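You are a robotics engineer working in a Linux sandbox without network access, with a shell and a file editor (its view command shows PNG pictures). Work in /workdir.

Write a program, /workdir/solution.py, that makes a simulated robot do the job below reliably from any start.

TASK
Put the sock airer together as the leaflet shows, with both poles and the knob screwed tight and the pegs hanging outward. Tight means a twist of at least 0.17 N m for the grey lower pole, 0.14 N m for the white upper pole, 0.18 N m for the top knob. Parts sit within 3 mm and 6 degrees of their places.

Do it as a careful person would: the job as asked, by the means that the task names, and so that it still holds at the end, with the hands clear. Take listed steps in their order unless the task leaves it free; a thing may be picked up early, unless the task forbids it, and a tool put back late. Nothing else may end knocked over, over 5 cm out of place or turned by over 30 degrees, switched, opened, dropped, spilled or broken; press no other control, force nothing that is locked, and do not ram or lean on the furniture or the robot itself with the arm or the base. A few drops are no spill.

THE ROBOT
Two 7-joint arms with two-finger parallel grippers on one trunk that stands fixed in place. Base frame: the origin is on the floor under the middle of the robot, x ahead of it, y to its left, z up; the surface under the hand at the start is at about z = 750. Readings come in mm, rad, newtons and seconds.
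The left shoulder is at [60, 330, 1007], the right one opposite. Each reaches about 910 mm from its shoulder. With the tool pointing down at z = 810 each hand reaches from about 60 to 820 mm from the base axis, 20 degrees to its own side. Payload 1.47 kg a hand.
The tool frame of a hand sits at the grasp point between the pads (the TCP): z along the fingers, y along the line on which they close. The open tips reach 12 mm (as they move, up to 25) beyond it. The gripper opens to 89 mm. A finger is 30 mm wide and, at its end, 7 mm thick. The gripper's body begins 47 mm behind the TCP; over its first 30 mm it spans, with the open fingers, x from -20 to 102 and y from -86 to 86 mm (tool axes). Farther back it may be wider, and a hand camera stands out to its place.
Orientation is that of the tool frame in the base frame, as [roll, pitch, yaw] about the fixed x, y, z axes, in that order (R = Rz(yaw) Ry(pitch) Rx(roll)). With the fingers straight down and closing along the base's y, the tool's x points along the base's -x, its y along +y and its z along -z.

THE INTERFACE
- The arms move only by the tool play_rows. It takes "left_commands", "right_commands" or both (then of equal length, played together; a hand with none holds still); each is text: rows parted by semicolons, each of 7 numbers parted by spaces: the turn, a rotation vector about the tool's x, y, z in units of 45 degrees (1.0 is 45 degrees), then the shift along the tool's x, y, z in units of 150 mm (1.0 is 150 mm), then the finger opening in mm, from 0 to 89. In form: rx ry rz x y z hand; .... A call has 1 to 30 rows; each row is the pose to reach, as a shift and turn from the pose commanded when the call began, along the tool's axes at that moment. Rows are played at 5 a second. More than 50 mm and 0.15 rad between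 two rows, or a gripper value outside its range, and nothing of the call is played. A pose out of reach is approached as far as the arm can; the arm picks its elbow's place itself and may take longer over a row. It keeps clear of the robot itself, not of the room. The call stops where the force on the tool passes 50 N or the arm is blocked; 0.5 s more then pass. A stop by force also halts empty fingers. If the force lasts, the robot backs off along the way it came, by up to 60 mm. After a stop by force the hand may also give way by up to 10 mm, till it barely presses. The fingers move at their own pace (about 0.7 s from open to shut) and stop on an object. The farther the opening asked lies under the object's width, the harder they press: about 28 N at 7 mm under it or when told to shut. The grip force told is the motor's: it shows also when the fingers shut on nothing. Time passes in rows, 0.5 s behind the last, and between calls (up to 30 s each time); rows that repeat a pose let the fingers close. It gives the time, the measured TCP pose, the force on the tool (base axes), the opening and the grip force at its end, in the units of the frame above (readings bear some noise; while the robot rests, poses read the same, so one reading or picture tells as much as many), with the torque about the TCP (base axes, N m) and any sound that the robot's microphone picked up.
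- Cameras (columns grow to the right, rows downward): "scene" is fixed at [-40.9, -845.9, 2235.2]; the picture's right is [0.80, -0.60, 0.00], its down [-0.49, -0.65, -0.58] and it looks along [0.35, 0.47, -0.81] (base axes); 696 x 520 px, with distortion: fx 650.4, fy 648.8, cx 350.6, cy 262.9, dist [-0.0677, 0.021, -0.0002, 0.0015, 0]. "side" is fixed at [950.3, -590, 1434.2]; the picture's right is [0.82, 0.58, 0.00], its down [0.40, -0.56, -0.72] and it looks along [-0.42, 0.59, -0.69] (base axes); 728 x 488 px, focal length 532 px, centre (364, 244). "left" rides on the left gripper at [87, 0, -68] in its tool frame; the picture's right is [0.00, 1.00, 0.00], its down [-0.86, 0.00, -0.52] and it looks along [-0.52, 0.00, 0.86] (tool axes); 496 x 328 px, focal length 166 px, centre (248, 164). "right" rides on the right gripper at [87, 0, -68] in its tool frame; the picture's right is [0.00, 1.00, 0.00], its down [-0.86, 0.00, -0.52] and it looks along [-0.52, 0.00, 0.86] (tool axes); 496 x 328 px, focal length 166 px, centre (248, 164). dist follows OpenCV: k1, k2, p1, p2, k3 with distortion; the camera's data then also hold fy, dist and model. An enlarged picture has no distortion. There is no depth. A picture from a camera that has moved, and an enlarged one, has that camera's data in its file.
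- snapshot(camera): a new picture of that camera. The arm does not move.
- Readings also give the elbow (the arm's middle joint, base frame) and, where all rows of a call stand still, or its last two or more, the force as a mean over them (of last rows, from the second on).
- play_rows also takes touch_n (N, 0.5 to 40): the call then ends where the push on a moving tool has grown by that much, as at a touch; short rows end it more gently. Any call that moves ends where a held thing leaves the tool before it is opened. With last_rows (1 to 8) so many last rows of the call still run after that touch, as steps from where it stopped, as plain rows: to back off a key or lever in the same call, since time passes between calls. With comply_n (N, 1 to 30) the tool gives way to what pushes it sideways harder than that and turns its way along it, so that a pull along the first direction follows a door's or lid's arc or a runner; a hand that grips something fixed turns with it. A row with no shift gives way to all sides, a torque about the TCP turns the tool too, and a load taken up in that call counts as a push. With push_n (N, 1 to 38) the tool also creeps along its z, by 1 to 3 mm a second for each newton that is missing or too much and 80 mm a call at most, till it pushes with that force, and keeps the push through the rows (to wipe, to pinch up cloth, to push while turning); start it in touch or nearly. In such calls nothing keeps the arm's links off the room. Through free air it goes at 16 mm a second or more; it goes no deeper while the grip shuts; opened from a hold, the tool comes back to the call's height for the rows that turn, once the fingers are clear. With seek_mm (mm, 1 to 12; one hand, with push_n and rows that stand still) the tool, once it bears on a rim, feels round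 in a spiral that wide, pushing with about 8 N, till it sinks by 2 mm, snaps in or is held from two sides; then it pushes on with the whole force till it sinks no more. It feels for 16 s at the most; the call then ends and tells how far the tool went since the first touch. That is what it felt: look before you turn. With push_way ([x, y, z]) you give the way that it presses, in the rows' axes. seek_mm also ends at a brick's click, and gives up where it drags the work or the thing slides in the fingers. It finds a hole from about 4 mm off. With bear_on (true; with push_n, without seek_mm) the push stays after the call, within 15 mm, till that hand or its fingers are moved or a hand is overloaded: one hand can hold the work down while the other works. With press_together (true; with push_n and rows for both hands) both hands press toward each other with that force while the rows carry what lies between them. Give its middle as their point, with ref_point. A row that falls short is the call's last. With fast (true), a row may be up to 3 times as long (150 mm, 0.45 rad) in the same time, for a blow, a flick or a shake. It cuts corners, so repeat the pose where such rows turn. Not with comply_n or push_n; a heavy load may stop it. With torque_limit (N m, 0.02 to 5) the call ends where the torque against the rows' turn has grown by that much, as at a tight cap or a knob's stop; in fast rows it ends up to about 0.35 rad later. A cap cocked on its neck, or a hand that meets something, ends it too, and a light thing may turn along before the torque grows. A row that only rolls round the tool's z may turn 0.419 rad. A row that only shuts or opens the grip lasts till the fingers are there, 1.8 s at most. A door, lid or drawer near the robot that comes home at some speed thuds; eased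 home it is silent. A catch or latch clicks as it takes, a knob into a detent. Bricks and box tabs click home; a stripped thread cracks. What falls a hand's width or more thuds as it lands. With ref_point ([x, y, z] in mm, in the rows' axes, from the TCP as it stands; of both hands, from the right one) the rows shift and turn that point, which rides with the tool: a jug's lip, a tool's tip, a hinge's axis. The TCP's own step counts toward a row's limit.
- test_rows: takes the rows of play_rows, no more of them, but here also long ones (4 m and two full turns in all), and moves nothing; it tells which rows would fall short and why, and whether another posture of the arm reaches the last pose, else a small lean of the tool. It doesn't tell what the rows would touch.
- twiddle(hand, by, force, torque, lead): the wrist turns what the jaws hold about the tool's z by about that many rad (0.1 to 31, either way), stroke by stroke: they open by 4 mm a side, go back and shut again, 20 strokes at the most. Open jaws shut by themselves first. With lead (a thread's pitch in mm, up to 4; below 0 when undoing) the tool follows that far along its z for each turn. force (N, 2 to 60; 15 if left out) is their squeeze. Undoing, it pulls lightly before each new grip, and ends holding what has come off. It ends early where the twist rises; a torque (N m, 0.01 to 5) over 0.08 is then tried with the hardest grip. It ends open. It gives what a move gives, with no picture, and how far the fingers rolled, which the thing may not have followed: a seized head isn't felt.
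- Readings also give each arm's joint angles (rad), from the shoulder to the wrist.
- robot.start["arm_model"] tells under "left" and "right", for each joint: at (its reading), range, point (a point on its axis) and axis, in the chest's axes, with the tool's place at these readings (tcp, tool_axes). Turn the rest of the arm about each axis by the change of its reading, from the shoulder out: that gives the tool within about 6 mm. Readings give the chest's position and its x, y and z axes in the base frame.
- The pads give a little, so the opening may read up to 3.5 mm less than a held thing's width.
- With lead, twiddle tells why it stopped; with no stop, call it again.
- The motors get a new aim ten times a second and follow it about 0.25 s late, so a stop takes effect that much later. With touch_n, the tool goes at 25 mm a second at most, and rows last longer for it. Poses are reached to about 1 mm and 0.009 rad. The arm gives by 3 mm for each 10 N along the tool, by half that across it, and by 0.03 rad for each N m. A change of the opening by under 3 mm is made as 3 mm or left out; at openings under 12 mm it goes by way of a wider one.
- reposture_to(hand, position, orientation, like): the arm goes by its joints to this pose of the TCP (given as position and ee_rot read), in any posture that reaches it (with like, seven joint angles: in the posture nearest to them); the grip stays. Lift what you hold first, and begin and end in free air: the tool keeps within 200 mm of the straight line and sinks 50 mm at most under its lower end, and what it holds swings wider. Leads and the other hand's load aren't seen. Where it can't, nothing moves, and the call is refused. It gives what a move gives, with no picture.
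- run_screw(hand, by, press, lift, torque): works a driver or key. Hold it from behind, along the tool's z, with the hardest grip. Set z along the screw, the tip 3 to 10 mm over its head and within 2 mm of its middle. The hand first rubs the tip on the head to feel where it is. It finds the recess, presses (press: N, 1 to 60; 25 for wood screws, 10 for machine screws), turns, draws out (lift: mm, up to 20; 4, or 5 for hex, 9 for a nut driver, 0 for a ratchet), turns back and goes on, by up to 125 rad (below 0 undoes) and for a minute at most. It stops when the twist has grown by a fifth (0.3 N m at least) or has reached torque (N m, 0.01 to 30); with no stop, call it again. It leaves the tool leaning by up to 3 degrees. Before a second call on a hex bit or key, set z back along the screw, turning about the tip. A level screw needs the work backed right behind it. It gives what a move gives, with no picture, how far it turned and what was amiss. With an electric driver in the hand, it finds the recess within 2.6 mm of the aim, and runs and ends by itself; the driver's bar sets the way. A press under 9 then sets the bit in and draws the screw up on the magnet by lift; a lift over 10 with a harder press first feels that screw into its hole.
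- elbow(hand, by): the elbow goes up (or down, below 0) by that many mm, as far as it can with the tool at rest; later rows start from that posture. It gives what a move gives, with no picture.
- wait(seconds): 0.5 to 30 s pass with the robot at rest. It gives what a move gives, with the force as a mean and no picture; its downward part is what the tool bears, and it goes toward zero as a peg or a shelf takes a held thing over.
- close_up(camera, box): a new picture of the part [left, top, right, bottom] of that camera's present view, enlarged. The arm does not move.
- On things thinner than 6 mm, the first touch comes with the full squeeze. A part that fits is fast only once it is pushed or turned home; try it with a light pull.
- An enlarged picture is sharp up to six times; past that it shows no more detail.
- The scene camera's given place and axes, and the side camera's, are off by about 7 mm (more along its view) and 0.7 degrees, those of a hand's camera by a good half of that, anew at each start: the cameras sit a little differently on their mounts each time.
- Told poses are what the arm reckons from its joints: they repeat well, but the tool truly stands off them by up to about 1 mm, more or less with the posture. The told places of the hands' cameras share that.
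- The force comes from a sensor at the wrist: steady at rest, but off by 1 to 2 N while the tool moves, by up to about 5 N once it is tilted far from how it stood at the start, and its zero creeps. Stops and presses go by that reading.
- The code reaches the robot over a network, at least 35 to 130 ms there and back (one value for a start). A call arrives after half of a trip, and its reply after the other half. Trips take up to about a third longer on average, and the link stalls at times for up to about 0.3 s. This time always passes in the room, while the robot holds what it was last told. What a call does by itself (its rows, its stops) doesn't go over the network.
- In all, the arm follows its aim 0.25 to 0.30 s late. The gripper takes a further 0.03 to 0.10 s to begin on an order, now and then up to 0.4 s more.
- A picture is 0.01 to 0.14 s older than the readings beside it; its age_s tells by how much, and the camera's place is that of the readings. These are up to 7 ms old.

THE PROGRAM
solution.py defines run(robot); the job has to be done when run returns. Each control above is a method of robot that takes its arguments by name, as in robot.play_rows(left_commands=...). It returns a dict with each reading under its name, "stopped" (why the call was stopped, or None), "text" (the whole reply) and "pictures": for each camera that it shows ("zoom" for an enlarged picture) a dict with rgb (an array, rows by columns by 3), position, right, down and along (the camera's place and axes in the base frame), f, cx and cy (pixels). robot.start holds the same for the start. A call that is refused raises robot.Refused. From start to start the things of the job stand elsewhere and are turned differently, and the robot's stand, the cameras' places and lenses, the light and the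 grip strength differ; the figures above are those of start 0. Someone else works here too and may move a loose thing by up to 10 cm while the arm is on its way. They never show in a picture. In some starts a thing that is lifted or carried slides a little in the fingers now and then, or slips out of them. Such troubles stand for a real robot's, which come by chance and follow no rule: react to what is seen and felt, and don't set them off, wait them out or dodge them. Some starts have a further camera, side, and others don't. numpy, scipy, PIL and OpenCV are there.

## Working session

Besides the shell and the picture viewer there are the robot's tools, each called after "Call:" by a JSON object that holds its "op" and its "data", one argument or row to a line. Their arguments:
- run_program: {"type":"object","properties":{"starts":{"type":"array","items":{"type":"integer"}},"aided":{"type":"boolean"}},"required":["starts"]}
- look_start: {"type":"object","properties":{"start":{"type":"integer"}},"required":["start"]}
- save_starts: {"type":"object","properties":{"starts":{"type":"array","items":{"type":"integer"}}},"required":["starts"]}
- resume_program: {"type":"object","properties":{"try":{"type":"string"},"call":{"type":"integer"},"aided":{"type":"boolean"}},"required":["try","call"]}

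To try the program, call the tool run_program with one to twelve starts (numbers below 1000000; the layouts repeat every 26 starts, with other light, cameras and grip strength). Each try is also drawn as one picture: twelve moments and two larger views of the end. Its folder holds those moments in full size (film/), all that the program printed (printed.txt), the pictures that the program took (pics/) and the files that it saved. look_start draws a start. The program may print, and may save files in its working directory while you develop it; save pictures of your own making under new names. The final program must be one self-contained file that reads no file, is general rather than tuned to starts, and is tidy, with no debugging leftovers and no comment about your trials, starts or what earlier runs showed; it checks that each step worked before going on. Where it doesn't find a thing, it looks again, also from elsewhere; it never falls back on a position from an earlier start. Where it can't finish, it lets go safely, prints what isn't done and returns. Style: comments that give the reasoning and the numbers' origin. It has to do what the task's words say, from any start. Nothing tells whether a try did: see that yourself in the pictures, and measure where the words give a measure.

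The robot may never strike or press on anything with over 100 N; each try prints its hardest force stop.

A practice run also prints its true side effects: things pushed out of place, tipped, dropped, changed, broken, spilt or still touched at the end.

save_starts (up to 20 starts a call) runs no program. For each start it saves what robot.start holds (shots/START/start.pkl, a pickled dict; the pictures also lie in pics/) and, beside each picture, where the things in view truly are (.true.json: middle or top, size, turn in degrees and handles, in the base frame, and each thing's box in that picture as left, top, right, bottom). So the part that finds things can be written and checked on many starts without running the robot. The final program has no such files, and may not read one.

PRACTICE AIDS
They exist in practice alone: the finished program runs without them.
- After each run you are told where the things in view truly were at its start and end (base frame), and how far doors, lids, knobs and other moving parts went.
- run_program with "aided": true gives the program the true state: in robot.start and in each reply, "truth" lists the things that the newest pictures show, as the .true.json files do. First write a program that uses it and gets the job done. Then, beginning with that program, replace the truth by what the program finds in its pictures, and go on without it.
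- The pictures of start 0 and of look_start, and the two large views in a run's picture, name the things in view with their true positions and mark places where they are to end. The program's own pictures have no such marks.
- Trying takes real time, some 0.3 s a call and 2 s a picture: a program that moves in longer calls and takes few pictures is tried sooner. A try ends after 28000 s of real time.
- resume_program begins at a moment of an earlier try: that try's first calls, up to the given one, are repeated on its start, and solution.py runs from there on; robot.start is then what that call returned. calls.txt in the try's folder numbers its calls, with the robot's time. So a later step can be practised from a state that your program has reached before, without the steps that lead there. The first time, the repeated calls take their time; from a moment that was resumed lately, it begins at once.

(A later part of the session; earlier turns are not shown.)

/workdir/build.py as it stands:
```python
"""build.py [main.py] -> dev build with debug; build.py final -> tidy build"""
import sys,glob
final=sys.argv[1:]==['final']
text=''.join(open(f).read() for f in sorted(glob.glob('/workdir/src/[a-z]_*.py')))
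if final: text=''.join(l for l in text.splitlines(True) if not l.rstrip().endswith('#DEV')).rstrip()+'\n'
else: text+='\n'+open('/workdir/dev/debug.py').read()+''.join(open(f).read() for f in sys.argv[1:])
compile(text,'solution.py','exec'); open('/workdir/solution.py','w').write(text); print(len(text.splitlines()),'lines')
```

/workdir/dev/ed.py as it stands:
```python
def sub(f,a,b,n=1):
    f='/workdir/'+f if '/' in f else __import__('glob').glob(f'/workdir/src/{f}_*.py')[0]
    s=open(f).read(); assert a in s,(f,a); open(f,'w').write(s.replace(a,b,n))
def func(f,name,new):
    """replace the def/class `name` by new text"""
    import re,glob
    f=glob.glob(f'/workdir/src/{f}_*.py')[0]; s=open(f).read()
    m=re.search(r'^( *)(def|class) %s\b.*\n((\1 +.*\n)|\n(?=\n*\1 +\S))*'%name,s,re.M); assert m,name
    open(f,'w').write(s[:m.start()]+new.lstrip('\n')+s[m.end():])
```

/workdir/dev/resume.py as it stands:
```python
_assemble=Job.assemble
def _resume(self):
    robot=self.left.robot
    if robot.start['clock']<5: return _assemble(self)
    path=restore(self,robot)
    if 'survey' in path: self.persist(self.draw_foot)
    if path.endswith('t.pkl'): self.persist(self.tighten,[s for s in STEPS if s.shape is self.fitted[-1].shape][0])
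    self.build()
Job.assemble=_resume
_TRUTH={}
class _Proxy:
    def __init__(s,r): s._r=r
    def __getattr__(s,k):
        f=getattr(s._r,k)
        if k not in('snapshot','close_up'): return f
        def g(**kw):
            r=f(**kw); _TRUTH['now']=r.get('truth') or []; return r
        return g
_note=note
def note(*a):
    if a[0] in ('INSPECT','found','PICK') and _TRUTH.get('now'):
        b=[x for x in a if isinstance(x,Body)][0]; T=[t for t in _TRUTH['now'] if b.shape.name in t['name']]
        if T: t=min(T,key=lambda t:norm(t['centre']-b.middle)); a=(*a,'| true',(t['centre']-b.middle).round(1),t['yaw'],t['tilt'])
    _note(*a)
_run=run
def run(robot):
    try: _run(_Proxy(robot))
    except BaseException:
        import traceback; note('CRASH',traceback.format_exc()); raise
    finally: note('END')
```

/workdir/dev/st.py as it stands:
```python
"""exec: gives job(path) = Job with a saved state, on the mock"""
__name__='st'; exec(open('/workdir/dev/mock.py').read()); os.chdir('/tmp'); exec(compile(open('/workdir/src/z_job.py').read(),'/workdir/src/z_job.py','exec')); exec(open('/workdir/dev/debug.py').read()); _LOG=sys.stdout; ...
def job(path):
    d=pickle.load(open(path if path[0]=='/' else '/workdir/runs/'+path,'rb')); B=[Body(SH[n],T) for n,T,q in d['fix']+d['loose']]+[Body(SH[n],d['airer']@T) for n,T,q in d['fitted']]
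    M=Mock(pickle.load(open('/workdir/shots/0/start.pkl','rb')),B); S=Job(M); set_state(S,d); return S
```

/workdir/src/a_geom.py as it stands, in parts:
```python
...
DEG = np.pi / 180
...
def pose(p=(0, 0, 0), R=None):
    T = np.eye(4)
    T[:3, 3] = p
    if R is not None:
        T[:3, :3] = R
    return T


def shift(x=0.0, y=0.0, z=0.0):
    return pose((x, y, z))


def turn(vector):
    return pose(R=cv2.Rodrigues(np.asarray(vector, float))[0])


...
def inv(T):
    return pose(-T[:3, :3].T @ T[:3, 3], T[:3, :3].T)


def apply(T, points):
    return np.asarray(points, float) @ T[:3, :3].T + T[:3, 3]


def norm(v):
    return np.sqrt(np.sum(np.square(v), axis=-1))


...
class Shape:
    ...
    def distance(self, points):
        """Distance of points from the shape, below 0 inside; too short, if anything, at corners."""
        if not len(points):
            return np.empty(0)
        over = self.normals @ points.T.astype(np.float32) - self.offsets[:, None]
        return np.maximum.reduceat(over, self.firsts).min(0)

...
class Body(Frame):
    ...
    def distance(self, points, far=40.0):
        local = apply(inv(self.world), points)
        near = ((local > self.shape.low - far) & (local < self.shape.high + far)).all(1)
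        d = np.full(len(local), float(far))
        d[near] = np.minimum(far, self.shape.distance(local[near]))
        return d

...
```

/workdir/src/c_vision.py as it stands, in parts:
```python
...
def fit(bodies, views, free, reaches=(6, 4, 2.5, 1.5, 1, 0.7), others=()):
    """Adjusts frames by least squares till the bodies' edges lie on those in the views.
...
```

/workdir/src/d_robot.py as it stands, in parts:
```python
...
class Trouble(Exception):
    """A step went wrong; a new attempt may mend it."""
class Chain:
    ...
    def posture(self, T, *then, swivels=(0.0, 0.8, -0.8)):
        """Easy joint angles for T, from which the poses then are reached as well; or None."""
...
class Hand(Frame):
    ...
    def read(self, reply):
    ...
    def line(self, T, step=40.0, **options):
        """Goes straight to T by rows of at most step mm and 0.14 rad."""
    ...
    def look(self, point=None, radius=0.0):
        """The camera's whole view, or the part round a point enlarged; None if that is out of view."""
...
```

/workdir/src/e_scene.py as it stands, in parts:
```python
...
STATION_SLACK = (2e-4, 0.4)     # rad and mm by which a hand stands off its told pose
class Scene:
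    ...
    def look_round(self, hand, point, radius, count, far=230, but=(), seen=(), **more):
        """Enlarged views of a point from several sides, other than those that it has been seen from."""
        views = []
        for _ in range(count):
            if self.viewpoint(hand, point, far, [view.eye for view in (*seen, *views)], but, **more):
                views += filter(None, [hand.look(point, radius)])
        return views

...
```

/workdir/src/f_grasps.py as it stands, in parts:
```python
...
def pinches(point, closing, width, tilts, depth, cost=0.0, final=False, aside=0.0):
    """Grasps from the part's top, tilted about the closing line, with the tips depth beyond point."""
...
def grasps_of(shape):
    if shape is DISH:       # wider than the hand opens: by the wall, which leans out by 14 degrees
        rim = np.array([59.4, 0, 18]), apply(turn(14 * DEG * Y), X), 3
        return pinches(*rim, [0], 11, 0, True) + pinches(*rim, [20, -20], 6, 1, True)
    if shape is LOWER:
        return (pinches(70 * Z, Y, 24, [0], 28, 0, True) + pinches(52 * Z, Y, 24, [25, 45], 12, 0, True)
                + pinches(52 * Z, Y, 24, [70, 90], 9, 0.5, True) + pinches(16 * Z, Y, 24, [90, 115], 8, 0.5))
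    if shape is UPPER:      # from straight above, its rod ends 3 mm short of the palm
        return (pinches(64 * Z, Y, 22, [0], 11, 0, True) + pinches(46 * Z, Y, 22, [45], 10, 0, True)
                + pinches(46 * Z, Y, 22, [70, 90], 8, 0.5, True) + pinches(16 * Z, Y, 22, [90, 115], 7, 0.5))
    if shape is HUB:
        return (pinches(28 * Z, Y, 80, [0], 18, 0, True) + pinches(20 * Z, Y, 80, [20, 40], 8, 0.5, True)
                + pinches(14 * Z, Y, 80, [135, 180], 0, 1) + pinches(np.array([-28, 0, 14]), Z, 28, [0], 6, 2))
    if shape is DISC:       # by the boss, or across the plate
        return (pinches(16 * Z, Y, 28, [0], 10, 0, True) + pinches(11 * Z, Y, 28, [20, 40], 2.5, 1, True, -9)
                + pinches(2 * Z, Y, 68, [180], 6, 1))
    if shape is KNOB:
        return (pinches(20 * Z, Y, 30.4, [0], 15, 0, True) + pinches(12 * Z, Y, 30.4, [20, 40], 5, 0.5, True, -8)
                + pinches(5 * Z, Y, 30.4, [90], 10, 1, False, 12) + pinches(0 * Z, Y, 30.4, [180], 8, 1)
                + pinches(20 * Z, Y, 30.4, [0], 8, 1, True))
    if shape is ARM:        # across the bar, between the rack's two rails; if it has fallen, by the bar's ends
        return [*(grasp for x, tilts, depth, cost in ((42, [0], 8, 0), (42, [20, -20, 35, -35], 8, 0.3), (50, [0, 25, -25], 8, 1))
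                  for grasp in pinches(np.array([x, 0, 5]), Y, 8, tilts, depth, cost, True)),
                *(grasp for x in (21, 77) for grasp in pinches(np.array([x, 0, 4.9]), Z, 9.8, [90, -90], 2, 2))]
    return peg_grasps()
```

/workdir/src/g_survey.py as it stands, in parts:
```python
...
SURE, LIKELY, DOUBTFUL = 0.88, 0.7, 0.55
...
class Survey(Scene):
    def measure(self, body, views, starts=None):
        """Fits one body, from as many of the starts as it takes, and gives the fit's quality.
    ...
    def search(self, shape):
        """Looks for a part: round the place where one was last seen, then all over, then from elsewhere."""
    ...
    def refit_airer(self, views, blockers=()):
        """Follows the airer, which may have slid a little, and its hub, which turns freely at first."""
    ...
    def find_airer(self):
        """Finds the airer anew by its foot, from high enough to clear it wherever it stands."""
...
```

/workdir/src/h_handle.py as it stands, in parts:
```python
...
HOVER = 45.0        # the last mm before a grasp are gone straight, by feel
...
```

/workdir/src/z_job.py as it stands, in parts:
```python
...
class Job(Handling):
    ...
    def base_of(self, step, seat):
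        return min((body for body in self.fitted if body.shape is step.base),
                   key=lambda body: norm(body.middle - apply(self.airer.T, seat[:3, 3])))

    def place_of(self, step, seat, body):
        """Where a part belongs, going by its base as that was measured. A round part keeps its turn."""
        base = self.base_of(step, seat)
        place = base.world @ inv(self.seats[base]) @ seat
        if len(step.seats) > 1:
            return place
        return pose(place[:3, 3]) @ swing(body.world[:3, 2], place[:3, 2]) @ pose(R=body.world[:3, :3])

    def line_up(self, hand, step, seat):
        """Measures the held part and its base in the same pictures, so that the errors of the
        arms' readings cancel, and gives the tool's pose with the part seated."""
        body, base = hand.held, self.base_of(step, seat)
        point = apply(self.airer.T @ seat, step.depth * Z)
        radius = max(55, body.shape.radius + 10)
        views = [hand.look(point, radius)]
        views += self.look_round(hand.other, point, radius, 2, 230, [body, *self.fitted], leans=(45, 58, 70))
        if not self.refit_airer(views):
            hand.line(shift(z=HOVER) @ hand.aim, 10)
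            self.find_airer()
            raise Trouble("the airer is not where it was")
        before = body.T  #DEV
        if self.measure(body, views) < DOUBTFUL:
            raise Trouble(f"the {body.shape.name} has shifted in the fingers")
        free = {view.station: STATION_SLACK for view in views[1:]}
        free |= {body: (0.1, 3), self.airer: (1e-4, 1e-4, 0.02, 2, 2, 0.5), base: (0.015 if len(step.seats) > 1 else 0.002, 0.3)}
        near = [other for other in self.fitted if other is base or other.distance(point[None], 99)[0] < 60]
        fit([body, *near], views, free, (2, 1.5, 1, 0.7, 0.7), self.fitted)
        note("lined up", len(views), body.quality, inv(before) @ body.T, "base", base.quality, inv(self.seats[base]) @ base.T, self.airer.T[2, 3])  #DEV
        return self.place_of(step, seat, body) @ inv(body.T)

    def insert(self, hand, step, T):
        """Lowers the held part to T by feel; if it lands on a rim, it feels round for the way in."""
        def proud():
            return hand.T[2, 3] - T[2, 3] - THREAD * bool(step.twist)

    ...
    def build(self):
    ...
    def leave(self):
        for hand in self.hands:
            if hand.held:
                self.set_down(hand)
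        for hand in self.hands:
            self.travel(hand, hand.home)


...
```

```bash
cd /workdir && cat > /tmp/e3.py <<'E'
exec(open('/workdir/dev/ed.py').read())
sub('f','pinches(11 * Z, Y, 28, [20, 40], 2.5, 1, True, -9)','pinches(11 * Z, Y, 28, [10, 20, 35], 2.5, 0.5, True, 9)')
sub('f','pinches(12 * Z, Y, 30.4, [20, 40], 5, 0.5, True, -8)','pinches(12 * Z, Y, 30.4, [10, 20, 35], 4, 0.5, True, 8)')
func('z','line_up','''
    def line_up(self, hand, step, seat):
        """Measures the held part and its base in the same pictures, so that the errors of the
        arms' readings cancel, and gives the tool's pose with the part seated."""
        body, base = hand.held, self.base_of(step, seat)
        point = apply(self.airer.T @ seat, step.depth * Z)
        radius = max(55, body.shape.radius + 10)
        views = [hand.look(point, radius) or hand.look()]
        for enough in (LIKELY, DOUBTFUL):
            views += self.look_round(hand.other, point, radius, 2, 230, [body, *self.fitted], views, leans=(45, 58, 70))
            found = self.refit_airer(views)
            if found and self.measure(body, views) > enough:
                break
        else:
            hand.line(shift(z=HOVER) @ hand.aim, 10)
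            if not found:
                self.find_airer()
            raise Trouble(f"the {body.shape.name if found else 'airer'} is not where it was")
        free = {view.station: STATION_SLACK for view in views[1:]}
        free |= {body: (0.1, 3) if views[1:] else (0.005, 0.3), self.airer: (1e-4, 1e-4, 0.02, 2, 2, 0.5),
                 base: (0.015 if len(step.seats) > 1 else 0.002, 0.3)}
        near = [other for other in self.fitted if other is base or other.distance(point[None], 99)[0] < 60]
        fit([body, *near], views, free, (2, 1.5, 1, 0.7, 0.7), self.fitted)
        note("lined up", len(views), body.quality, hand.grasp.T @ body.T, "base", base.quality, inv(self.seats[base]) @ base.T, self.airer.T[2, 3])  #DEV
        return self.place_of(step, seat, body) @ inv(body.T)
''')
E
python /tmp/e3.py && python build.py dev/resume.py && cat > dev/go.py <<'E'
"""python dev/go.py STATE.pkl NAME : go on from a saved state on the mock, log in /tmp/mock_NAME"""
import sys; _a=sys.argv[1:]
exec(open('/workdir/dev/st.py').read())
os.makedirs(f'/tmp/mock_{_a[1]}',exist_ok=True); os.chdir(f'/tmp/mock_{_a[1]}'); os.system('rm -f views.pkl'); S=job(_a[0]); exec(open('/workdir/dev/debug.py').read()); _SCENE=S
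try: S.build(); S.leave()
except Trouble as t: print('Not done',t)
print(_a[1],'clock %.0f cpu %.0f'%(S.left.robot.clock,time.process_time()))
E
cp /tmp/mock_0/state_lock1.pkl /tmp/s0_lock1.pkl; cp /tmp/mock_1/state_lock1.pkl /tmp/s1_lock1.pkl
(timeout 570 python dev/go.py /tmp/s0_lock1.pkl a 2>&1 | tail & timeout 570 python dev/go.py /tmp/s1_lock1.pkl b 2>&1 | tail; wait)
```

```text
1998 lines
Not done the lock disc is not where it was
b clock 299 cpu 94
MOCK HIT 197 left arm -2.4
MOCK HIT 210 left arm -2.7
MOCK HIT 211 left arm -3.4
Not done there is no getting at the peg
a clock 494 cpu 100
```

Call:
{"op": "resume_program", "data": {
  "try": "010_start4",
  "call": 260,
  "aided": true
}}

```text
start 4: the program ran to its end; ended at 1454 s after 489 calls; force stops 0; side effects: none; picture: runs/011_start4/film.png
truly, at the start (base frame, mm): airer foot middle [615.0, -81.0, 767.0], turned 30.0 degrees; drip dish middle [654.0, 276.0, 767.0], turned 89.0 degrees; slotted hub middle [470.0, 298.0, 772.0], turned 28.0 degrees; lock disc middle [537.0, 192.0, 766.0], turned 87.0 degrees; airer arm middle [450.0, -271.0, 781.0], turned -90.0 degrees; hanging peg middle [618.0, -373.0, 764.0], turned 114.0 degrees; airer arm middle [500.0, -271.0, 781.0], turned -90.0 degrees; hanging peg middle [451.0, -483.0, 758.0], turned 3.0 degrees; airer arm middle [550.0, -271.0, 781.0], turned -90.0 degrees; hanging peg middle [700.0, -454.0, 764.0], turned -160.0 degrees; airer arm middle [600.0, -271.0, 781.0], turned -90.0 degrees; hanging peg middle [523.0, -355.0, 764.0], turned -85.0 degrees; airer arm middle [650.0, -271.0, 781.0], turned -90.0 degrees; hanging peg middle [776.0, -321.0, 756.0], turned 34.0 degrees; airer arm middle [700.0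, -271.0, 781.0], turned -90.0 degrees; hanging peg middle [728.0, -403.0, 763.0], turned 23.0 degrees
truly, at the end (base frame, mm): airer foot middle [472.0, -49.0, 767.0], turned 33.0 degrees; drip dish middle [472.0, -50.0, 775.0], turned -9.0 degrees; slotted hub middle [472.0, -49.0, 919.0], turned 5.0 degrees; lock disc middle [473.0, -49.0, 943.0], turned 74.0 degrees; airer arm middle [503.0, 17.0, 929.0], turned 65.0 degrees; hanging peg middle [618.0, -373.0, 764.0], turned 114.0 degrees; airer arm middle [442.0, -115.0, 928.0], turned -115.0 degrees; hanging peg middle [485.0, 152.0, 766.0], turned 45.0 degrees; airer arm middle [545.0, -42.0, 929.0], turned 5.0 degrees; airer arm middle [400.0, -55.0, 929.0], turned -175.0 degrees; hanging peg middle [523.0, -355.0, 764.0], turned -85.0 degrees; airer arm middle [516.0, -107.0, 928.0], turned -52.0 degrees; hanging peg middle [549.0, -149.0, 923.0], turned -53.0 degrees; airer arm middle [431.0, 11.0, 929.0], turned 125.0 degrees; hanging peg middle [728.0, -403.0, 763.0], turned 23.0 degrees; grey lower pole middle [472.0, -49.0, 811.0], turned 164.0 degrees
Not done: the airer is not where it was
```

```bash
cd /workdir; ./ev 011_start4 "SAVED arm6" "SAVED lock" | grep "INSPECT\|TROUB\|proud\|lined" | cut -c1-170; ./ev 011_start4 "SAVED lock" | cut -c1-200 | head -90
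```

```text
[291 587 6 p5] lined up 3 0.95 T([0.13 0.03 -1.03] [0. -0.3 0.1]) base 0.97 T([0.11 -0.06 0.18] [-0. -0. 0.]) 749.89
[297 597 6 p5] proud [0.5 0.17 -0.7]
[302 601 6 p7] INSPECT <arm [482.7 -29.6 926.1] tilt3.6 yaw63.6 q0.95> T([0.36 -0.18 1.18] [0.3 3.6 0.1]) z 176.3 | true [-0.2 0.3 -0.3] 64.00 4
[325 633 8 p12] lined up 3 0.93 T([0.56 -0.02 -0.28] [1.3 0.1 0.1]) base 0.97 T([0.16 -0.19 0.03] [0. -0.1 0.1]) 749.93
[333 642 9 p15] lined up 3 0.83 T([0.5 0.06 -0.11] [0.5 0.1 0.1]) base 0.97 T([0.09 -0.35 -0.04] [-0. -0. 0.]) 750.08
[339 652 9 p15] proud [0.39 0.03 -0.78]
[344 656 10 p17] INSPECT <arm [462.8 -69.4 925.5] tilt3.8 yaw-116.3 q0.88> T([1.25 0.09 0.93] [1.6 3.4 0.]) z 175.9 | true [-0.3 0.7 0.1] -116.00 4
[366 684 12 p22] lined up 3 0.88 T([0.96 -0.04 0.25] [-0.2 0.5 -0.3]) base 0.96 T([0.25 -0.2 -0.03] [-0. 0. 0.]) 750.13
[372 694 12 p22] proud [0.54 0.26 0.2]
[377 697 13 p24] INSPECT <arm [495.3 -46.7 926.7] tilt4.0 yaw3.7 q0.93> T([0.6 0.29 1.36] [-0.5 3.9 -0.1]) z 176.3 | true [0.2 0.5 -0.7] 4.00 4
[396 726 15 p29] lined up 3 0.95 T([-0.19 0.12 -0.7] [0.2 0.2 -0.2]) base 0.95 T([0.29 -0.08 0.04] [-0.2 -0.1 0.1]) 750.06
[401 732 16 p32] lined up 3 0.94 T([-0.34 0.15 -0.71] [0.4 0.2 -0.8]) base 0.97 T([0.12 0.04 0.04] [-0. 0.1 0.1]) 750.17
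[405 741 16 p32] proud [-0.13 0.21 -0.21]
[410 744 16 p34] INSPECT <arm [449.9 -49.5 925.8] tilt3.7 yaw-177.1 q0.94> T([1.22 0.25 0.9] [0.5 3.8 -0.1]) z 176.0 | true [0.6 0. 0.1] -177.00 4
[428 767 18 p39] lined up 3 0.90 T([0.46 -0.12 -0.29] [-1.2 0.1 0.1]) base 0.95 T([0.09 -0.11 -0.01] [-0. 0. 0.1]) 749.93
[436 775 20 p42] lined up 3 0.88 T([0.52 -0.11 -0.02] [-0.6 -0.1 0.1]) base 0.95 T([0.04 -0.08 0.] [-0.1 -0.1 0.1]) 750.20
[442 786 20 p42] proud [0.24 0.04 -0.67]
[447 789 20 p44] INSPECT <arm [485.2 -66.3 926.7] tilt3.7 yaw-55.9 q0.92> T([0.38 0.11 1.32] [0.7 3.7 -0.]) z 176.4 | true [0.5 -0.8 -0.9] -56.00 4
[472 824 22 p49] lined up 3 0.95 T([0.2 -0.17 0.04] [0.1 0.2 0.3]) base 0.94 T([0.17 0.08 0.06] [0. -0.1 0.2]) 749.91
[478 834 22 p49] proud [0.05 0.39 -0.29]
[483 838 23 p51] INSPECT <arm [460.1 -29.4 925.5] tilt3.5 yaw123.0 q0.94> T([1.03 0.24 1.05] [-0.3 3.4 -0.1]) z 176.1 | true [0.5 0. 0.1] 123.00 4
[483 838 23 p51] === SAVED lock1
[483 838 23 p51] PICK left <lock disc [536.8 191.4 758.7] tilt1.2 yaw0.0 q0.91> w 28 cost 0 True T([536.18 191.41 789.57] [-177.1 31.2 -1.9]) 52 | true [0.3 0.6 -0.7] 87.00 0
[487 842 23 p52] hover 0.85 [0.57 -0.31 -0.02] 0.04
[493 851 23 p53] held 0.89 T([-0.32 0.07 0.16] [0.2 0.2 -0.])
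[493 851 23 p53] FIT left lock disc [0. 0. 185.] T([472.95 -48.66 965.37] [170.7 -57. 0.3])
[507 871 24 p56] airer 0.87 T([472.47 -48.53 749.97] [-0. 0. 3.1]) 1 [0.31, 0.58, 0.0, 0.74, 0.94, 0.83, 0.88, 0.8, 0.94, 0.93, 0.91]
[507 871 25 p56] lined up 3 0.94 T([0.85 0.36 -1.03] [1.7 0.4 -160.]) base 0.78 T([-0.62 -0.75 1.1] [-0.4 0.3 -14.2]) 749.84
[513 881 25 p56] proud [0.28 -0.11 -0.95]
[518 885 26 p58] airer 0.85 T([472.46 -48.44 749.9] [-0. 0. 3.]) 1 [0.38, 0.53, 0.09, 0.73, 0.85, 0.96, 0.91, 0.66, 0.95, 0.9, 0.96]
[518 885 26 p58] INSPECT <lock disc [472.9 -48.8 936.1] tilt0.2 yaw-16.9 q0.92> T([0.4 -0.09 0.13] [0.3 -0.4 0.]) z 186.2 | true [0.1 -0.2 -0.1] 74.00 0
[518 885 26 p58] === SAVED knob1
[518 885 26 p58] PICK left <knob [558.6 117.4 758.1] tilt0.5 yaw-0.0 q0.90> w 30.40 cost 0.50 True T([561.78 114.39 791.93] [165.8 -60.4 14.6]) 54
[525 895 27 p59] hover 0.81 [0.65 -0.86 0.01] -0.06
[531 903 27 p60] held 0.82 T([0.06 0.04 0.13] [0. 0. -25.1])
[531 903 27 p60] FIT left knob [0. 0. 201.] T([475.01 -51.91 984.74] [157.4 -76.8 13.6])
[541 916 29 p63] airer 0.79 T([472.39 -48.71 750.33] [-0. 0. 3.1]) 1 [0.52, 0.77, 0.0, 0.76, 0.87, 0.77, 0.94, 0.83, 0.95, 0.9, 0.9, 0.42]
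[541 916 30 p63] lined up 3 0.81 T([-0.33 0.53 0.48] [0.8 -1.6 -165.]) base 0.81 T([-0.73 -0.87 1.2] [-0.3 0.3 -14.2]) 750.25
[545 924 30 p63] proud [-0.28 -1.04 6.79]
[550 927 30 p65] airer 0.82 T([472.35 -49.15 750.47] [-0. 0. 3.]) 1 [0.73, 0.78, 0.0, 0.0, 0.89, 0.84, 0.9, 0.83, 0.9, 0.71, 0.87, 0.56]
[550 927 31 p65] INSPECT <knob [472.4 -49.2 959.] tilt2.0 yaw-62.3 q0.78> T([-0.17 0.04 6.37] [0.7 2.1 -0.]) z 208.6
[550 927 31 p65] === SAVED knobt
[562 1103 33 p66] airer 0.66 T([471.94 -48.64 749.98] [-0. 0. 3.8]) 13 [0.63, 0.75, 0.0, 0.0, 0.56, 0.58, 0.8, 0.74, 0.65, 0.6, 0.93, 0.45]
[568 1111 38 p68] airer 0.64 T([472.35 -48.91 750.37] [-0. 0. 3.9]) 13 [0.46, 0.52, 0.08, 0.0, 0.83, 0.66, 0.54, 0.73, 0.71, 0.61, 0.81, 0.48]
[568 1111 39 p68] INSPECT <knob [472.7 -49.6 950.9] tilt2.3 yaw-86.5 q0.79> T([0.47 0.28 -1.67] [2.1 -1.2 0.]) z 200.5
[568 1111 39 p68] === SAVED peg6
[568 1111 43 p68] no grasp <peg [510. -348.3 765.2] tilt85.2 yaw-85.1 q0.83> 462 2
[568 1111 43 p68] no grasp <peg [631.8 -375.4 765.2] tilt86.0 yaw113.8 q0.89> 444 0
[568 1111 43 p68] PICK right <peg [762.7 -315.2 757.2] tilt85.9 yaw34.4 q0.87> w 9.90 cost 0.79 False T([793.35 -338.49 780.23] [-148.6 79. -2.3]) 24 | true [0.4 -0.5 -0.3] 34.00 86
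[573 1127 44 p69] hover 0.93 [-0.26 -0.39 0.01] -0.51
[579 1136 44 p70] held 0.84 T([-0.11 -0.13 0.02] [0.1 -0.1 -0.1])
[579 1136 44 p70] PASS right peg to w 13 T([-7. 0. 26.54] [0. 180. 0.]) True T([486.62 -103.14 1057.63] [-45.1 0. 8.9])
[586 1144 44 p72] passing 0.90 T([-0.43 0.28 -0.63] [-0.1 -0.3 -0.2])
[593 1153 44 p73] held 0.92 T([-0.25 0.16 -0.16] [0.1 0.1 0.])
[593 1153 44 p73] FIT left peg [60. -103.92 185.] T([535.41 -142.89 962.08] [84.7 158.8 -0.3])
[606 1176 49 p76] airer 0.57 T([472.59 -49.65 749.98] [-0. 0. -1.]) 13 [0.72, 0.89, 0.65, 0.46, 0.81, 0.17, 0.73, 0.19, 0.76, 0.35, 0.31, 0.73, 0.41]
[606 1176 50 p76] lined up 3 0.90 T([-0.59 -0.05 -0.06] [-0.1 -0.2 -0.2]) base 0.47 T([0.45 0.11 1.5] [0.7 3.5 0.6]) 750.36
[613 1188 55 p79] airer 0.55 T([472.25 -49.97 749.8] [-0. 0. -0.1]) 13 [0.7, 0.86, 0.76, 0.33, 0.82, 0.5, 0.62, 0.25, 0.5, 0.35, 0.54, 0.72, 0.75]
[613 1188 55 p79] lined up 3 0.91 T([-0.55 -0.09 -0.1] [-0.2 -0.5 0.]) base 0.36 T([0.45 0.1 1.52] [0.7 3.5 0.8]) 749.86
[618 1198 55 p79] proud [-0.77 2.46 17.92]
[619 1215 55 p79] proud after seek [-1.57 0.56 17.02]
[620 1216 55 p79] TROUBLE the peg does not go down
[622 1217 55 p80] held 0.85 T([-0.03 -0.16 0.02] [-0.2 -0. -0.])
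[622 1217 55 p80] FIT left peg [60. -103.92 185.] T([529.1 -148.71 961.55] [-89.7 -155.7 -0.9])
[630 1226 60 p83] airer 0.47 T([472.56 -47.92 749.95] [-0. 0. 5.3]) 13 [0.35, 0.45, 0.5, 0.64, 0.77, 0.0, 0.35, 0.22, 0.41, 0.57, 0.23, 0.4, 0.51]
[630 1226 60 p83] lined up 3 0.93 T([-0.22 0.09 0.53] [-0.1 -0.2 -0.1]) base 0.60 T([0.48 0.08 1.54] [0.8 2.6 1.]) 750.00
[635 1233 64 p86] airer 0.62 T([472.67 -49.35 750.19] [-0. 0. 6.1]) 13 [0.85, 0.77, 0.67, 0.35, 0.91, 0.4, 0.31, 0.43, 0.23, 0.83, 0.47, 0.73, 0.75]
[635 1233 65 p86] lined up 3 0.86 T([-1.84 0.88 -0.5] [0.2 -0.3 0.1]) base 0.86 T([0.51 0.09 1.59] [0.9 2. 1.]) 750.33
[640 1244 65 p86] proud [0.54 -0.55 15.61]
[641 1251 65 p86] proud after seek [-0.36 4.15 0.51]
[646 1255 68 p88] airer 0.63 T([472.72 -49.51 749.98] [-0. 0. 6.5]) 13 [0.71, 0.89, 0.7, 0.24, 0.87, 0.07, 0.39, 0.27, 0.15, 0.75, 0.0, 0.58, 0.82]
[646 1255 68 p88] INSPECT <peg [545.3 -143.7 935.1] tilt3.8 yaw-52.4 q0.90> T([-1.99 0.6 1.92] [-0.9 1.8 0.]) z 185.1 | true [-0.5 0.1 0.1] -53.00 4
[646 1255 68 p88] === SAVED peg5
[646 1255 71 p88] no grasp <peg [510. -348.3 765.2] tilt85.2 yaw-85.1 q0.83> 462 2
[646 1255 71 p88] no grasp <peg [631.8 -375.4 765.2] tilt86.0 yaw113.8 q0.89> 444 0
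[646 1255 71 p88] PICK right <peg [437.1 -484.1 756.2] tilt65.7 yaw-1.0 q0.88> w 9.90 cost 0.51 True T([476.75 -482.85 778.48] [-178.2 -4.4 2.9]) 34 | true [0. 0.5 -0.3] 3.00 66
[651 1267 72 p89] hover 0.75 [0.42 0.59 0.02] -0.24
[657 1275 72 p90] held 0.78 T([0.29 0.35 0.43] [0.4 -0.1 0.2])
[657 1275 72 p90] FIT right peg [-60. 103.92 185.] T([380.1 76.38 907.5] [52.1 102.8 -34.6])
[667 1292 75 p91] airer 0.38 T([472.72 -49.51 750.] [-0. 0. 6.5]) 13 [0.0, 0.0, 0.0, 0.0, 0.74, 0.28, 0.37, 0.1, 0.69, 0.0, 0.18, 0.52, 0.11, 0.0]
[667 1292 77 p91] airer 0.38 T([472.72 -49.51 750.] [-0. 0. 6.5]) 13 [0.0, 0.0, 0.0, 0.0, 0.74, 0.28, 0.37, 0.1, 0.69, 0.0, 0.18, 0.52, 0.11, 0.0]
[671 1298 80 p94] airer 0.32 T([472.6 -49.6 750.] [-0. 0. 6.5]) 13 [0.22, 0.13, 0.54, 0.0, 0.0, 0.0, 0.0, 0.0, 0.0, 0.0, 0.84, 0.0, 0.0, 0.0]
[674 1298 82 p97] airer 0.33 T([472.52 -49.41 750.] [-0. 0. 6.5]) 1 [0.37, 0.23, 0.25, 0.0, 0.0, 0.0, 0.0, 0.0, 0.0, 0.0, 0.82, 0.0, 0.0, 0.0]
[677 1298 85 p100] airer 0.39 T([472.63 -49.86 750.] [-0. 0. 6.5]) 13 [0.5, 0.23, 0.35, 0.0, 0.0, 0.0, 0.0, 0.0, 0.0, 0.0, 0.81, 0.0, 0.0, 0.0]
[680 1298 89 p103] airer 0.42 T([476.32 -54.04 750.01] [-0. 0. 8.]) 13 [0.49, 0.28, 0.41, 0.0, 0.0, 0.0, 0.0, 0.0, 0.0, 0.0, 0.81, 0.0, 0.0, 0.0]
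[680 1298 89 p103] TROUBLE the airer is not where it was
[682 1312 89 p104] held 0.88 T([0.13 -0.45 0.18] [-0.1 -0. -0.1])
[682 1312 89 p104] FIT right peg [-60. 103.92 185.] T([380.12 68.96 907.34] [50.5 103.4 -33.7])
[686 1315 92 p105] airer 0.34 T([476.32 -54.04 750.] [-0. 0. 8.]) 13 [0.0, 0.0, 0.0, 0.0, 0.52, 0.39, 0.38, 0.41, 0.38, 0.45, 0.29, 0.14, 0.25, 0.14]
[686 1315 95 p105] airer 0.34 T([476.32 -54.04 750.] [-0. 0. 8.]) 13 [0.0, 0.0, 0.0, 0.0, 0.52, 0.39, 0.38, 0.41, 0.38, 0.45, 0.29, 0.14, 0.25, 0.14]
[692 1328 101 p108] airer 0.62 T([472.1 -49.51 750.07] [-0. 0. 4.6]) 13 [0.83, 0.7, 0.87, 0.25, 0.92, 0.79, 0.45, 0.52, 0.57, 0.21, 0.81, 0.83, 0.83, 0.37]
[692 1328 101 p108] TROUBLE the airer is not where it was
[694 1335 101 p109] held 0.88 T([0.07 0.03 0.05] [-0.1 0. 0.1])
[694 1335 101 p109] FIT right peg [-60. 103.92 185.] T([383.37 78.92 907.34] [53.7 102.2 -36.])
[697 1337 104 p110] airer 0.41 T([473.1 -48.92 750.18] [-0. 0. -2.7]) 13 [0.0, 0.0, 0.0, 0.0, 0.82, 0.24, 0.57, 0.07, 0.66, 0.0, 0.0, 0.64, 0.25, 0.0]
[697 1337 104 p110] lined up 1 0.88 T([0.54 -0.15 0.75] [-0.1 -0.1 0.]) base 0.00 T([1.02 0.15 1.1] [-0.4 3.5 0.]) 750.18
[699 1342 107 p111] airer 0.38 T([473.1 -48.92 750.] [-0. 0. -2.7]) 13 [0.0, 0.0, 0.0, 0.0, 0.73, 0.49, 0.22, 0.46, 0.21, 0.0, 0.31, 0.54, 0.0, 0.0]
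[699 1342 110 p111] airer 0.38 T([473.1 -48.92 750.] [-0. 0. -2.7]) 13 [0.0, 0.0, 0.0, 0.0, 0.73, 0.49, 0.22, 0.46, 0.21, 0.0, 0.31, 0.54, 0.0, 0.0]
[703 1350 115 p114] airer 0.72 T([472.46 -49.15 749.95] [-0. 0. 5.6]) 13 [0.91, 0.94, 0.0, 0.0, 0.95, 0.49, 0.66, 0.43, 0.79, 0.73, 0.59, 0.93, 0.89, 0.65]
[703 1350 115 p114] TROUBLE the airer is not where it was
[705 1356 116 p115] held 0.88 T([0.07 -0.09 0.04] [-0. 0. -0.])
[705 1356 116 p115] FIT right peg [-60. 103.92 185.] T([381.39 77.54 907.15] [52.7 102.7 -35.4])
[708 1360 119 p116] airer 0.41 T([472.22 -48.81 749.96] [-0. 0. -4.3]) 13 [0.0, 0.0, 0.0, 0.0, 0.77, 0.26, 0.43, 0.14, 0.73, 0.0, 0.12, 0.61, 0.23, 0.0]
[708 1360 120 p116] lined up 1 0.88 T([0.66 -0.03 0.83] [0. -0.1 0.1]) base 0.10 T([1.02 0.16 1.1] [-0.4 3.5 0.]) 749.98
[710 1365 123 p117] airer 0.38 T([471.99 -48.9 750.] [-0. 0. -4.3]) 13 [0.0, 0.0, 0.0, 0.0, 0.74, 0.53, 0.19, 0.49, 0.21, 0.0, 0.28, 0.49, 0.11, 0.0]
[710 1365 126 p117] airer 0.38 T([471.99 -48.9 750.] [-0. 0. -4.3]) 13 [0.0, 0.0, 0.0, 0.0, 0.74, 0.53, 0.19, 0.49, 0.21, 0.0, 0.28, 0.49, 0.11, 0.0]
[714 1374 131 p120] airer 0.72 T([472.68 -49.4 750.01] [-0. 0. 5.2]) 13 [0.93, 0.95, 0.0, 0.0, 0.95, 0.78, 0.66, 0.74, 0.8, 0.49, 0.73, 0.94, 0.92, 0.26]
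[714 1374 131 p120] TROUBLE the airer is not where it was
[716 1379 131 p121] held 0.88 T([0.07 -0.12 0.09] [-0.1 -0. -0.])
[716 1379 131 p121] FIT right peg [-60. 103.92 185.] T([382.7 77.93 907.07] [53.1 102.5 -35.7])
[719 1382 134 p122] airer 0.40 T([472.96 -48.8 750.21] [-0. 0. -2.4]) 13 [0.0, 0.0, 0.0, 0.0, 0.8, 0.2, 0.54, 0.09, 0.66, 0.0, 0.0, 0.64, 0.27, 0.0]
```

View /workdir/runs/011_start4/film.png

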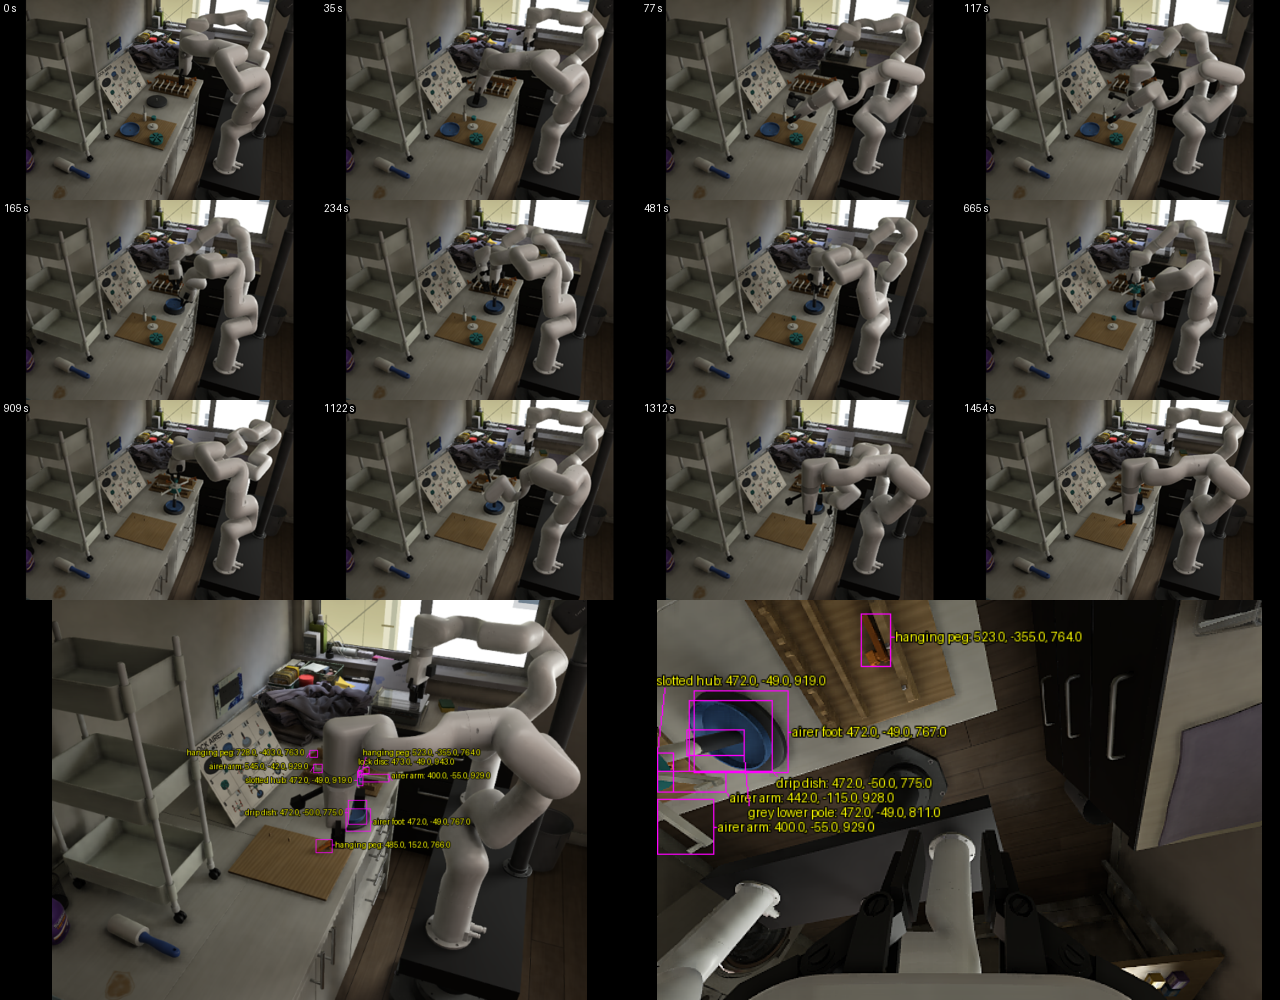

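```bash
cd /workdir && ./lg 011_start4 "SAVED knobt" "SAVED peg6" | grep -v repo | cut -c1-330 | head -14; ./lg 011_start4 "^\[635" "^\[646" | cut -c1-260 | head -14; ./sv 011_start4 70 71 84:86 85:86 86:88 87:88
```

```text
550 p65 === SAVED knobt
551 p65 . l play [471.6 -43.7 1036.2] e [-0.1 -0. -0.6] F [0.2 -0.1 -0.4] M [0.01 0.01 -0.01] w 55.70 0.00
555 p65 . l play {'touch_n': 6.0} [472.7 -49.4 988.9] e [0.2 0.1 0.1] F [0.4 -0.2 -0.4] M [0.04 0.05 0.] w 55.70 0.00
556 p65 . l twid {'by': 18, 'force': 20, 'torque': 0.25, 'lead': 1.25} [472.4 -48.7 986.5] e [0. 0. 0.] F [0.1 0. -0.5] M [0.01 0.02 0.01] w 47.70 0.10 fingers rolled: 17.994 strokes: 7
557 p65 . l twid {'by': 18, 'force': 20, 'torque': 0.25, 'lead': 1.25} [472.6 -49.7 984.2] e [0. 0. 0.] F [0.1 0. -0.6] M [0.01 0. 0.] w 47.70 0.10 fingers rolled: 17.453 strokes: 7
558 p65 . l twid {'by': 18, 'force': 20, 'torque': 0.25, 'lead': 1.25} [472. -49.1 984.] e [0. 0. 0.] F [0.2 0. -0.5] M [0. 0.03 0.01] w 48.00 0.10 fingers rolled: 3.019 strokes: 4 stopped: the twist at the wrist rose to
559 p65 . l play [472. -49.1 984.] e [0. 0. 0.] F [0.1 -0.1 -0.4] M [0.01 0.02 0.01] w 54.10 0.00
560 p65 . l play [472. -49.1 984.] e [0. 0. 0.] F [0.1 0. -0.4] M [0. 0.01 0.01] w 54.10 0.10
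561 p65 . l play [471.4 -49.3 1028.6] e [-0.2 -0.1 -0.4] F [0.2 0. -0.7] M [0.01 0.03 0.] w 54.10 0.10
562 p66 airer 0.66 T([471.94 -48.64 749.98] [-0. 0. 3.8]) 13 [0.63, 0.75, 0.0, 0.0, 0.56, 0.58, 0.8, 0.74, 0.65, 0.6, 0.93, 0.45]
568 p68 airer 0.64 T([472.35 -48.91 750.37] [-0. 0. 3.9]) 13 [0.46, 0.52, 0.08, 0.0, 0.83, 0.66, 0.54, 0.73, 0.71, 0.61, 0.81, 0.48]
568 p68 INSPECT <knob [472.7 -49.6 950.9] tilt2.3 yaw-86.5 q0.79> T([0.47 0.28 -1.67] [2.1 -1.2 0.]) z 200.5
568 p68 === SAVED peg6
635 p86 airer 0.62 T([472.67 -49.35 750.19] [-0. 0. 6.1]) 13 [0.85, 0.77, 0.67, 0.35, 0.91, 0.4, 0.31, 0.43, 0.23, 0.83, 0.47, 0.73, 0.75]
635 p86 lined up 3 0.86 T([-1.84 0.88 -0.5] [0.2 -0.3 0.1]) base 0.86 T([0.51 0.09 1.59] [0.9 2. 1.]) 750.33
636 p86 . l play {'touch_n': 6.0} [542.6 -143. 978.9] e [-1.2 1.1 -0.6] F [0.1 0.2 -0.6] M [-0.03 0.02 0.] w 12.80 22.80
637 p86 . l play {'touch_n': 6.0} [542. -143.8 977.9] e [-1.9 1.6 -1.4] F [0.1 0.3 -0.2] M [-0.04 0.02 0.] w 12.80 23.20
638 p86 . l play {'touch_n': 6.0} [542. -143.9 978.7] e [0. 0. 0.] F [0.2 0.1 -0.5] M [-0.01 0.04 0.] w 12.80 23.00 left hand out of reach, approached as far as the arm can: row 1 (row 1: the arm is stretched; short by 3
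639 p86 . l play {'touch_n': 6.0} [543.1 -143.8 979.] e [0.4 0.4 0.3] F [0.1 0. -0.5] M [0.01 0.02 0.01] w 12.80 23.10
640 p86 . l play {'touch_n': 3} [543.2 -144.8 976.3] e [0. 0. 0.] F [0.3 -0.2 0.9] M [-0.01 0.01 0.01] w 12.80 22.90 stopped in row 7 (left hand): the force on the tool changed by as much as was asked
640 p86 proud [0.54 -0.55 15.61]
641 p86 . l play {'push_n': 6, 'seek_mm': 2.5, 'push_way': [-0.03799085532693704, -0.013582422617176149, 0.999185774872409]} [542.3 -140.1 961.2] e [0. 0. 0.] F [-0.5 0.9 0.9] M [-0.01 0.02 0.01] w 12.80 22.80 the left t
641 p86 proud after seek [-0.36 4.15 0.51]
642 p86 . l play [542.3 -140.1 960.] e [0. 0. -1.2] F [0.2 0. -0.3] M [0.01 0.03 0.01] w 20.50 0.00
643 p86 . l play [542.3 -140.1 960.2] e [0. 0. 0.2] F [0.2 -0.1 -0.5] M [0.02 0.04 0.01] w 36.50 0.00
644 p86 . l play [541.6 -140.1 986.7] e [0. 0. 0.] F [0.3 0.1 -0.4] M [0. 0.04 0.01] w 36.50 0.20 left hand out of reach, approached as far as the arm can: row 4 (row 4: the arm is stretched; short by 10.0 mm and 0.0 rad
646 p88 airer 0.63 T([472.72 -49.51 749.98] [-0. 0. 6.5]) 13 [0.71, 0.89, 0.7, 0.24, 0.87, 0.07, 0.39, 0.27, 0.15, 0.75, 0.0, 0.58, 0.82]
```

View /workdir/pics/a.png

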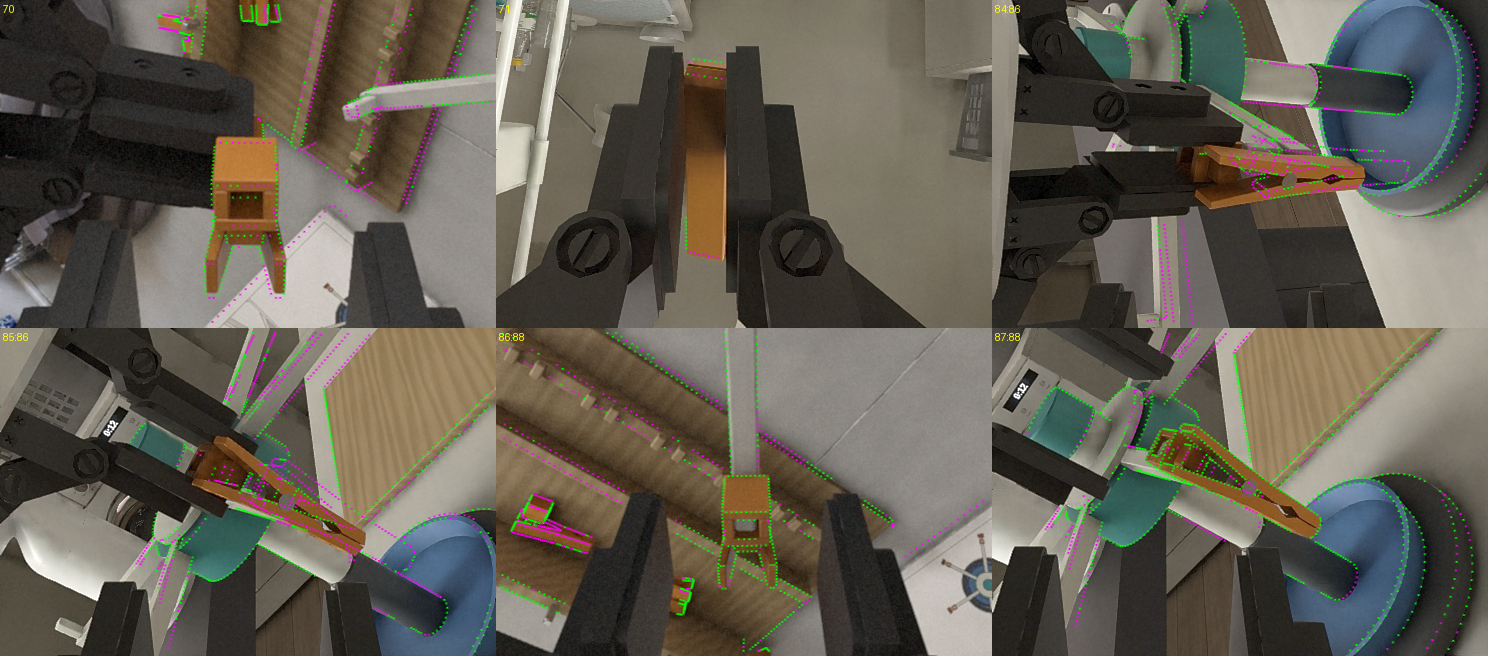

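```bash
cd /workdir && grep -h "out of reach" runs/01[01]_*/log.txt | sed -E 's/ +/ /g; s/F \[.*\] w/w/; s/(left|right) hand out of reach, approached as far as the arm can//' | cut -c1-260 | head; grep -h "^\[63[0-9]" runs/011_start4/log.txt | grep -o " \. l .*" | sed -E 's/ +/ /g; s/F \[.*\] w/w/' | cut -c1-150 | head -5; grep -h "^\[641" runs/011_start4/log.txt | grep -o "the left t.*"; grep -h "^\[558" runs/011_start4/log.txt | grep -o "stopped.*"; cat > /tmp/t1.py <<'E'
exec(open('/workdir/dev/st.py').read())
S=job('011_start4/state_peg6.pkl'); h=S.left
for z in (960,980,1000,1020):
    T=pose((542,-143,z))@turn(np.array([-89.7,-155.7,-.9])*DEG); print(z,h.chain.posture(T),norm(apply(T,-250*Z)-h.shoulder))
import re,glob
q=[]
for f in glob.glob('/workdir/runs/01[01]_*/log.txt'):
    for l in open(f):
        m=re.search(r' q \[([^]]*)\]',l)
        if m: q.append([*map(float,m.group(1).split()),'out of reach' in l])
q=np.array(q); print(np.unique(q[:,3],return_counts=True)); print(q[q[:,7]>0])
E
python /tmp/t1.py
```

```text
[615 1195 55 p79] . l play {'touch_n': 6.0} [ 530.5 -149.6 975.5] e [0. 0. 0.] w 13.10 23.40 q [ 1. 1.1 -0.9 0.4 0.8 1.8 2.8] : row 1 (row 1: the arm is stretched; short by 4.0 mm and 0.017 rad)
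[619 1215 55 p79] . l play {'push_n': 6, 'seek_mm': 2.5, 'push_way': [-0.06495423883478262, -0.01156791362489883, 0.997821191512668]} [ 529.5 -149.9 974.4] e [0. 0. 0.] w 12.80 22.80 q [ 0.9 1.2 -0.9 0.2 0.8 1.9 2.8] : row 2 (row 2: the arm is stretched; short
[620 1216 55 p79] . l play {'touch_n': 12} [ 528.1 -148.4 982.2] e [0. 0. 0.] w 12.80 22.70 q [ 0.9 1.1 -0.9 0.3 0.7 1.8 2.8] : row 4 (row 4: the arm is stretched; short by 4.0 mm and 0.0 rad)
[638 1241 65 p86] . l play {'touch_n': 6.0} [ 542. -143.9 978.7] e [0. 0. 0.] w 12.80 23.00 q [ 0.8 1.1 -0. 0.4 0. 1.7 3. ] : row 1 (row 1: the arm is stretched; short by 3.0 mm and 0.0 rad)
[644 1255 65 p86] . l play [ 541.6 -140.1 986.7] e [0. 0. 0.] w 36.50 0.20 q [ 0.8 1.1 -0. 0.3 0. 1.8 3. ] : row 4 (row 4: the arm is stretched; short by 10.0 mm and 0.0 rad)
 . l play {'touch_n': 6.0} [ 540.7 -141.4 981.7] e [-0.3 0.9 -0.8] w 12.80 23.20 q [ 0.8 1. -0.1 0.4 0. 1.8 3. ]
 . l play {'touch_n': 6.0} [ 542.6 -143. 978.9] e [-1.2 1.1 -0.6] w 12.80 22.80 q [ 0.8 1. -0. 0.5 -0. 1.7 3. ]
 . l play {'touch_n': 6.0} [ 542. -143.8 977.9] e [-1.9 1.6 -1.4] w 12.80 23.20 q [ 0.8 1.1 -0. 0.4 0. 1.8 3. ]
 . l play {'touch_n': 6.0} [ 542. -143.9 978.7] e [0. 0. 0.] w 12.80 23.00 q [ 0.8 1.1 -0. 0.4 0. 1.7 3. ] left hand out of reach, approached as far a
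 . l play {'touch_n': 6.0} [ 543.1 -143.8 979. ] e [0.4 0.4 0.3] w 12.80 23.10 q [ 0.8 1.1 -0. 0.3 -0. 1.8 3. ]
the left tool went since the first touch: [-0.9, 4.7, -14.4] stopped in row 2 (left hand): it sank and bears again, or is held from two sides
stopped: the twist at the wrist rose to the torque asked for
960 [ 0.78  0.84  0.    0.84 -0.01  1.48  2.88] 706.9694000607308
980 [ 0.78  0.86  0.    0.73 -0.01  1.56  2.88] 712.963594360972
1000 None 719.4639957259874
1020 None 726.4570155266521
(array([0.2, 0.3, 0.4, 0.5, 0.6, 0.7, 0.8, 0.9, 1. , 1.1, 1.2, 1.3, 1.4, 1.5, 1.6, 1.7, 1.8, 1.9, 2. , 2.1, 2.2, 2.3, 2.4, 2.5, 2.6, 2.7, 2.8]), array([  1,   3,  11,   3,   2,   7,   9,  14,  15,  16,  31,  27,  59,  87, 139, 134,  75, 105,  66, 126, 195,  66, 111,  75,  69,  58,  69]))
[[ 1.   1.1 -0.9  0.4  0.8  1.8  2.8  1. ]
 [ 0.9  1.2 -0.9  0.2  0.8  1.9  2.8  1. ]
 [ 0.9  1.1 -0.9  0.3  0.7  1.8  2.8  1. ]
 [ 0.8  1.1 -0.   0.4  0.   1.7  3.   1. ]
 [ 0.8  1.1 -0.   0.3  0.   1.8  3.   1. ]]
```

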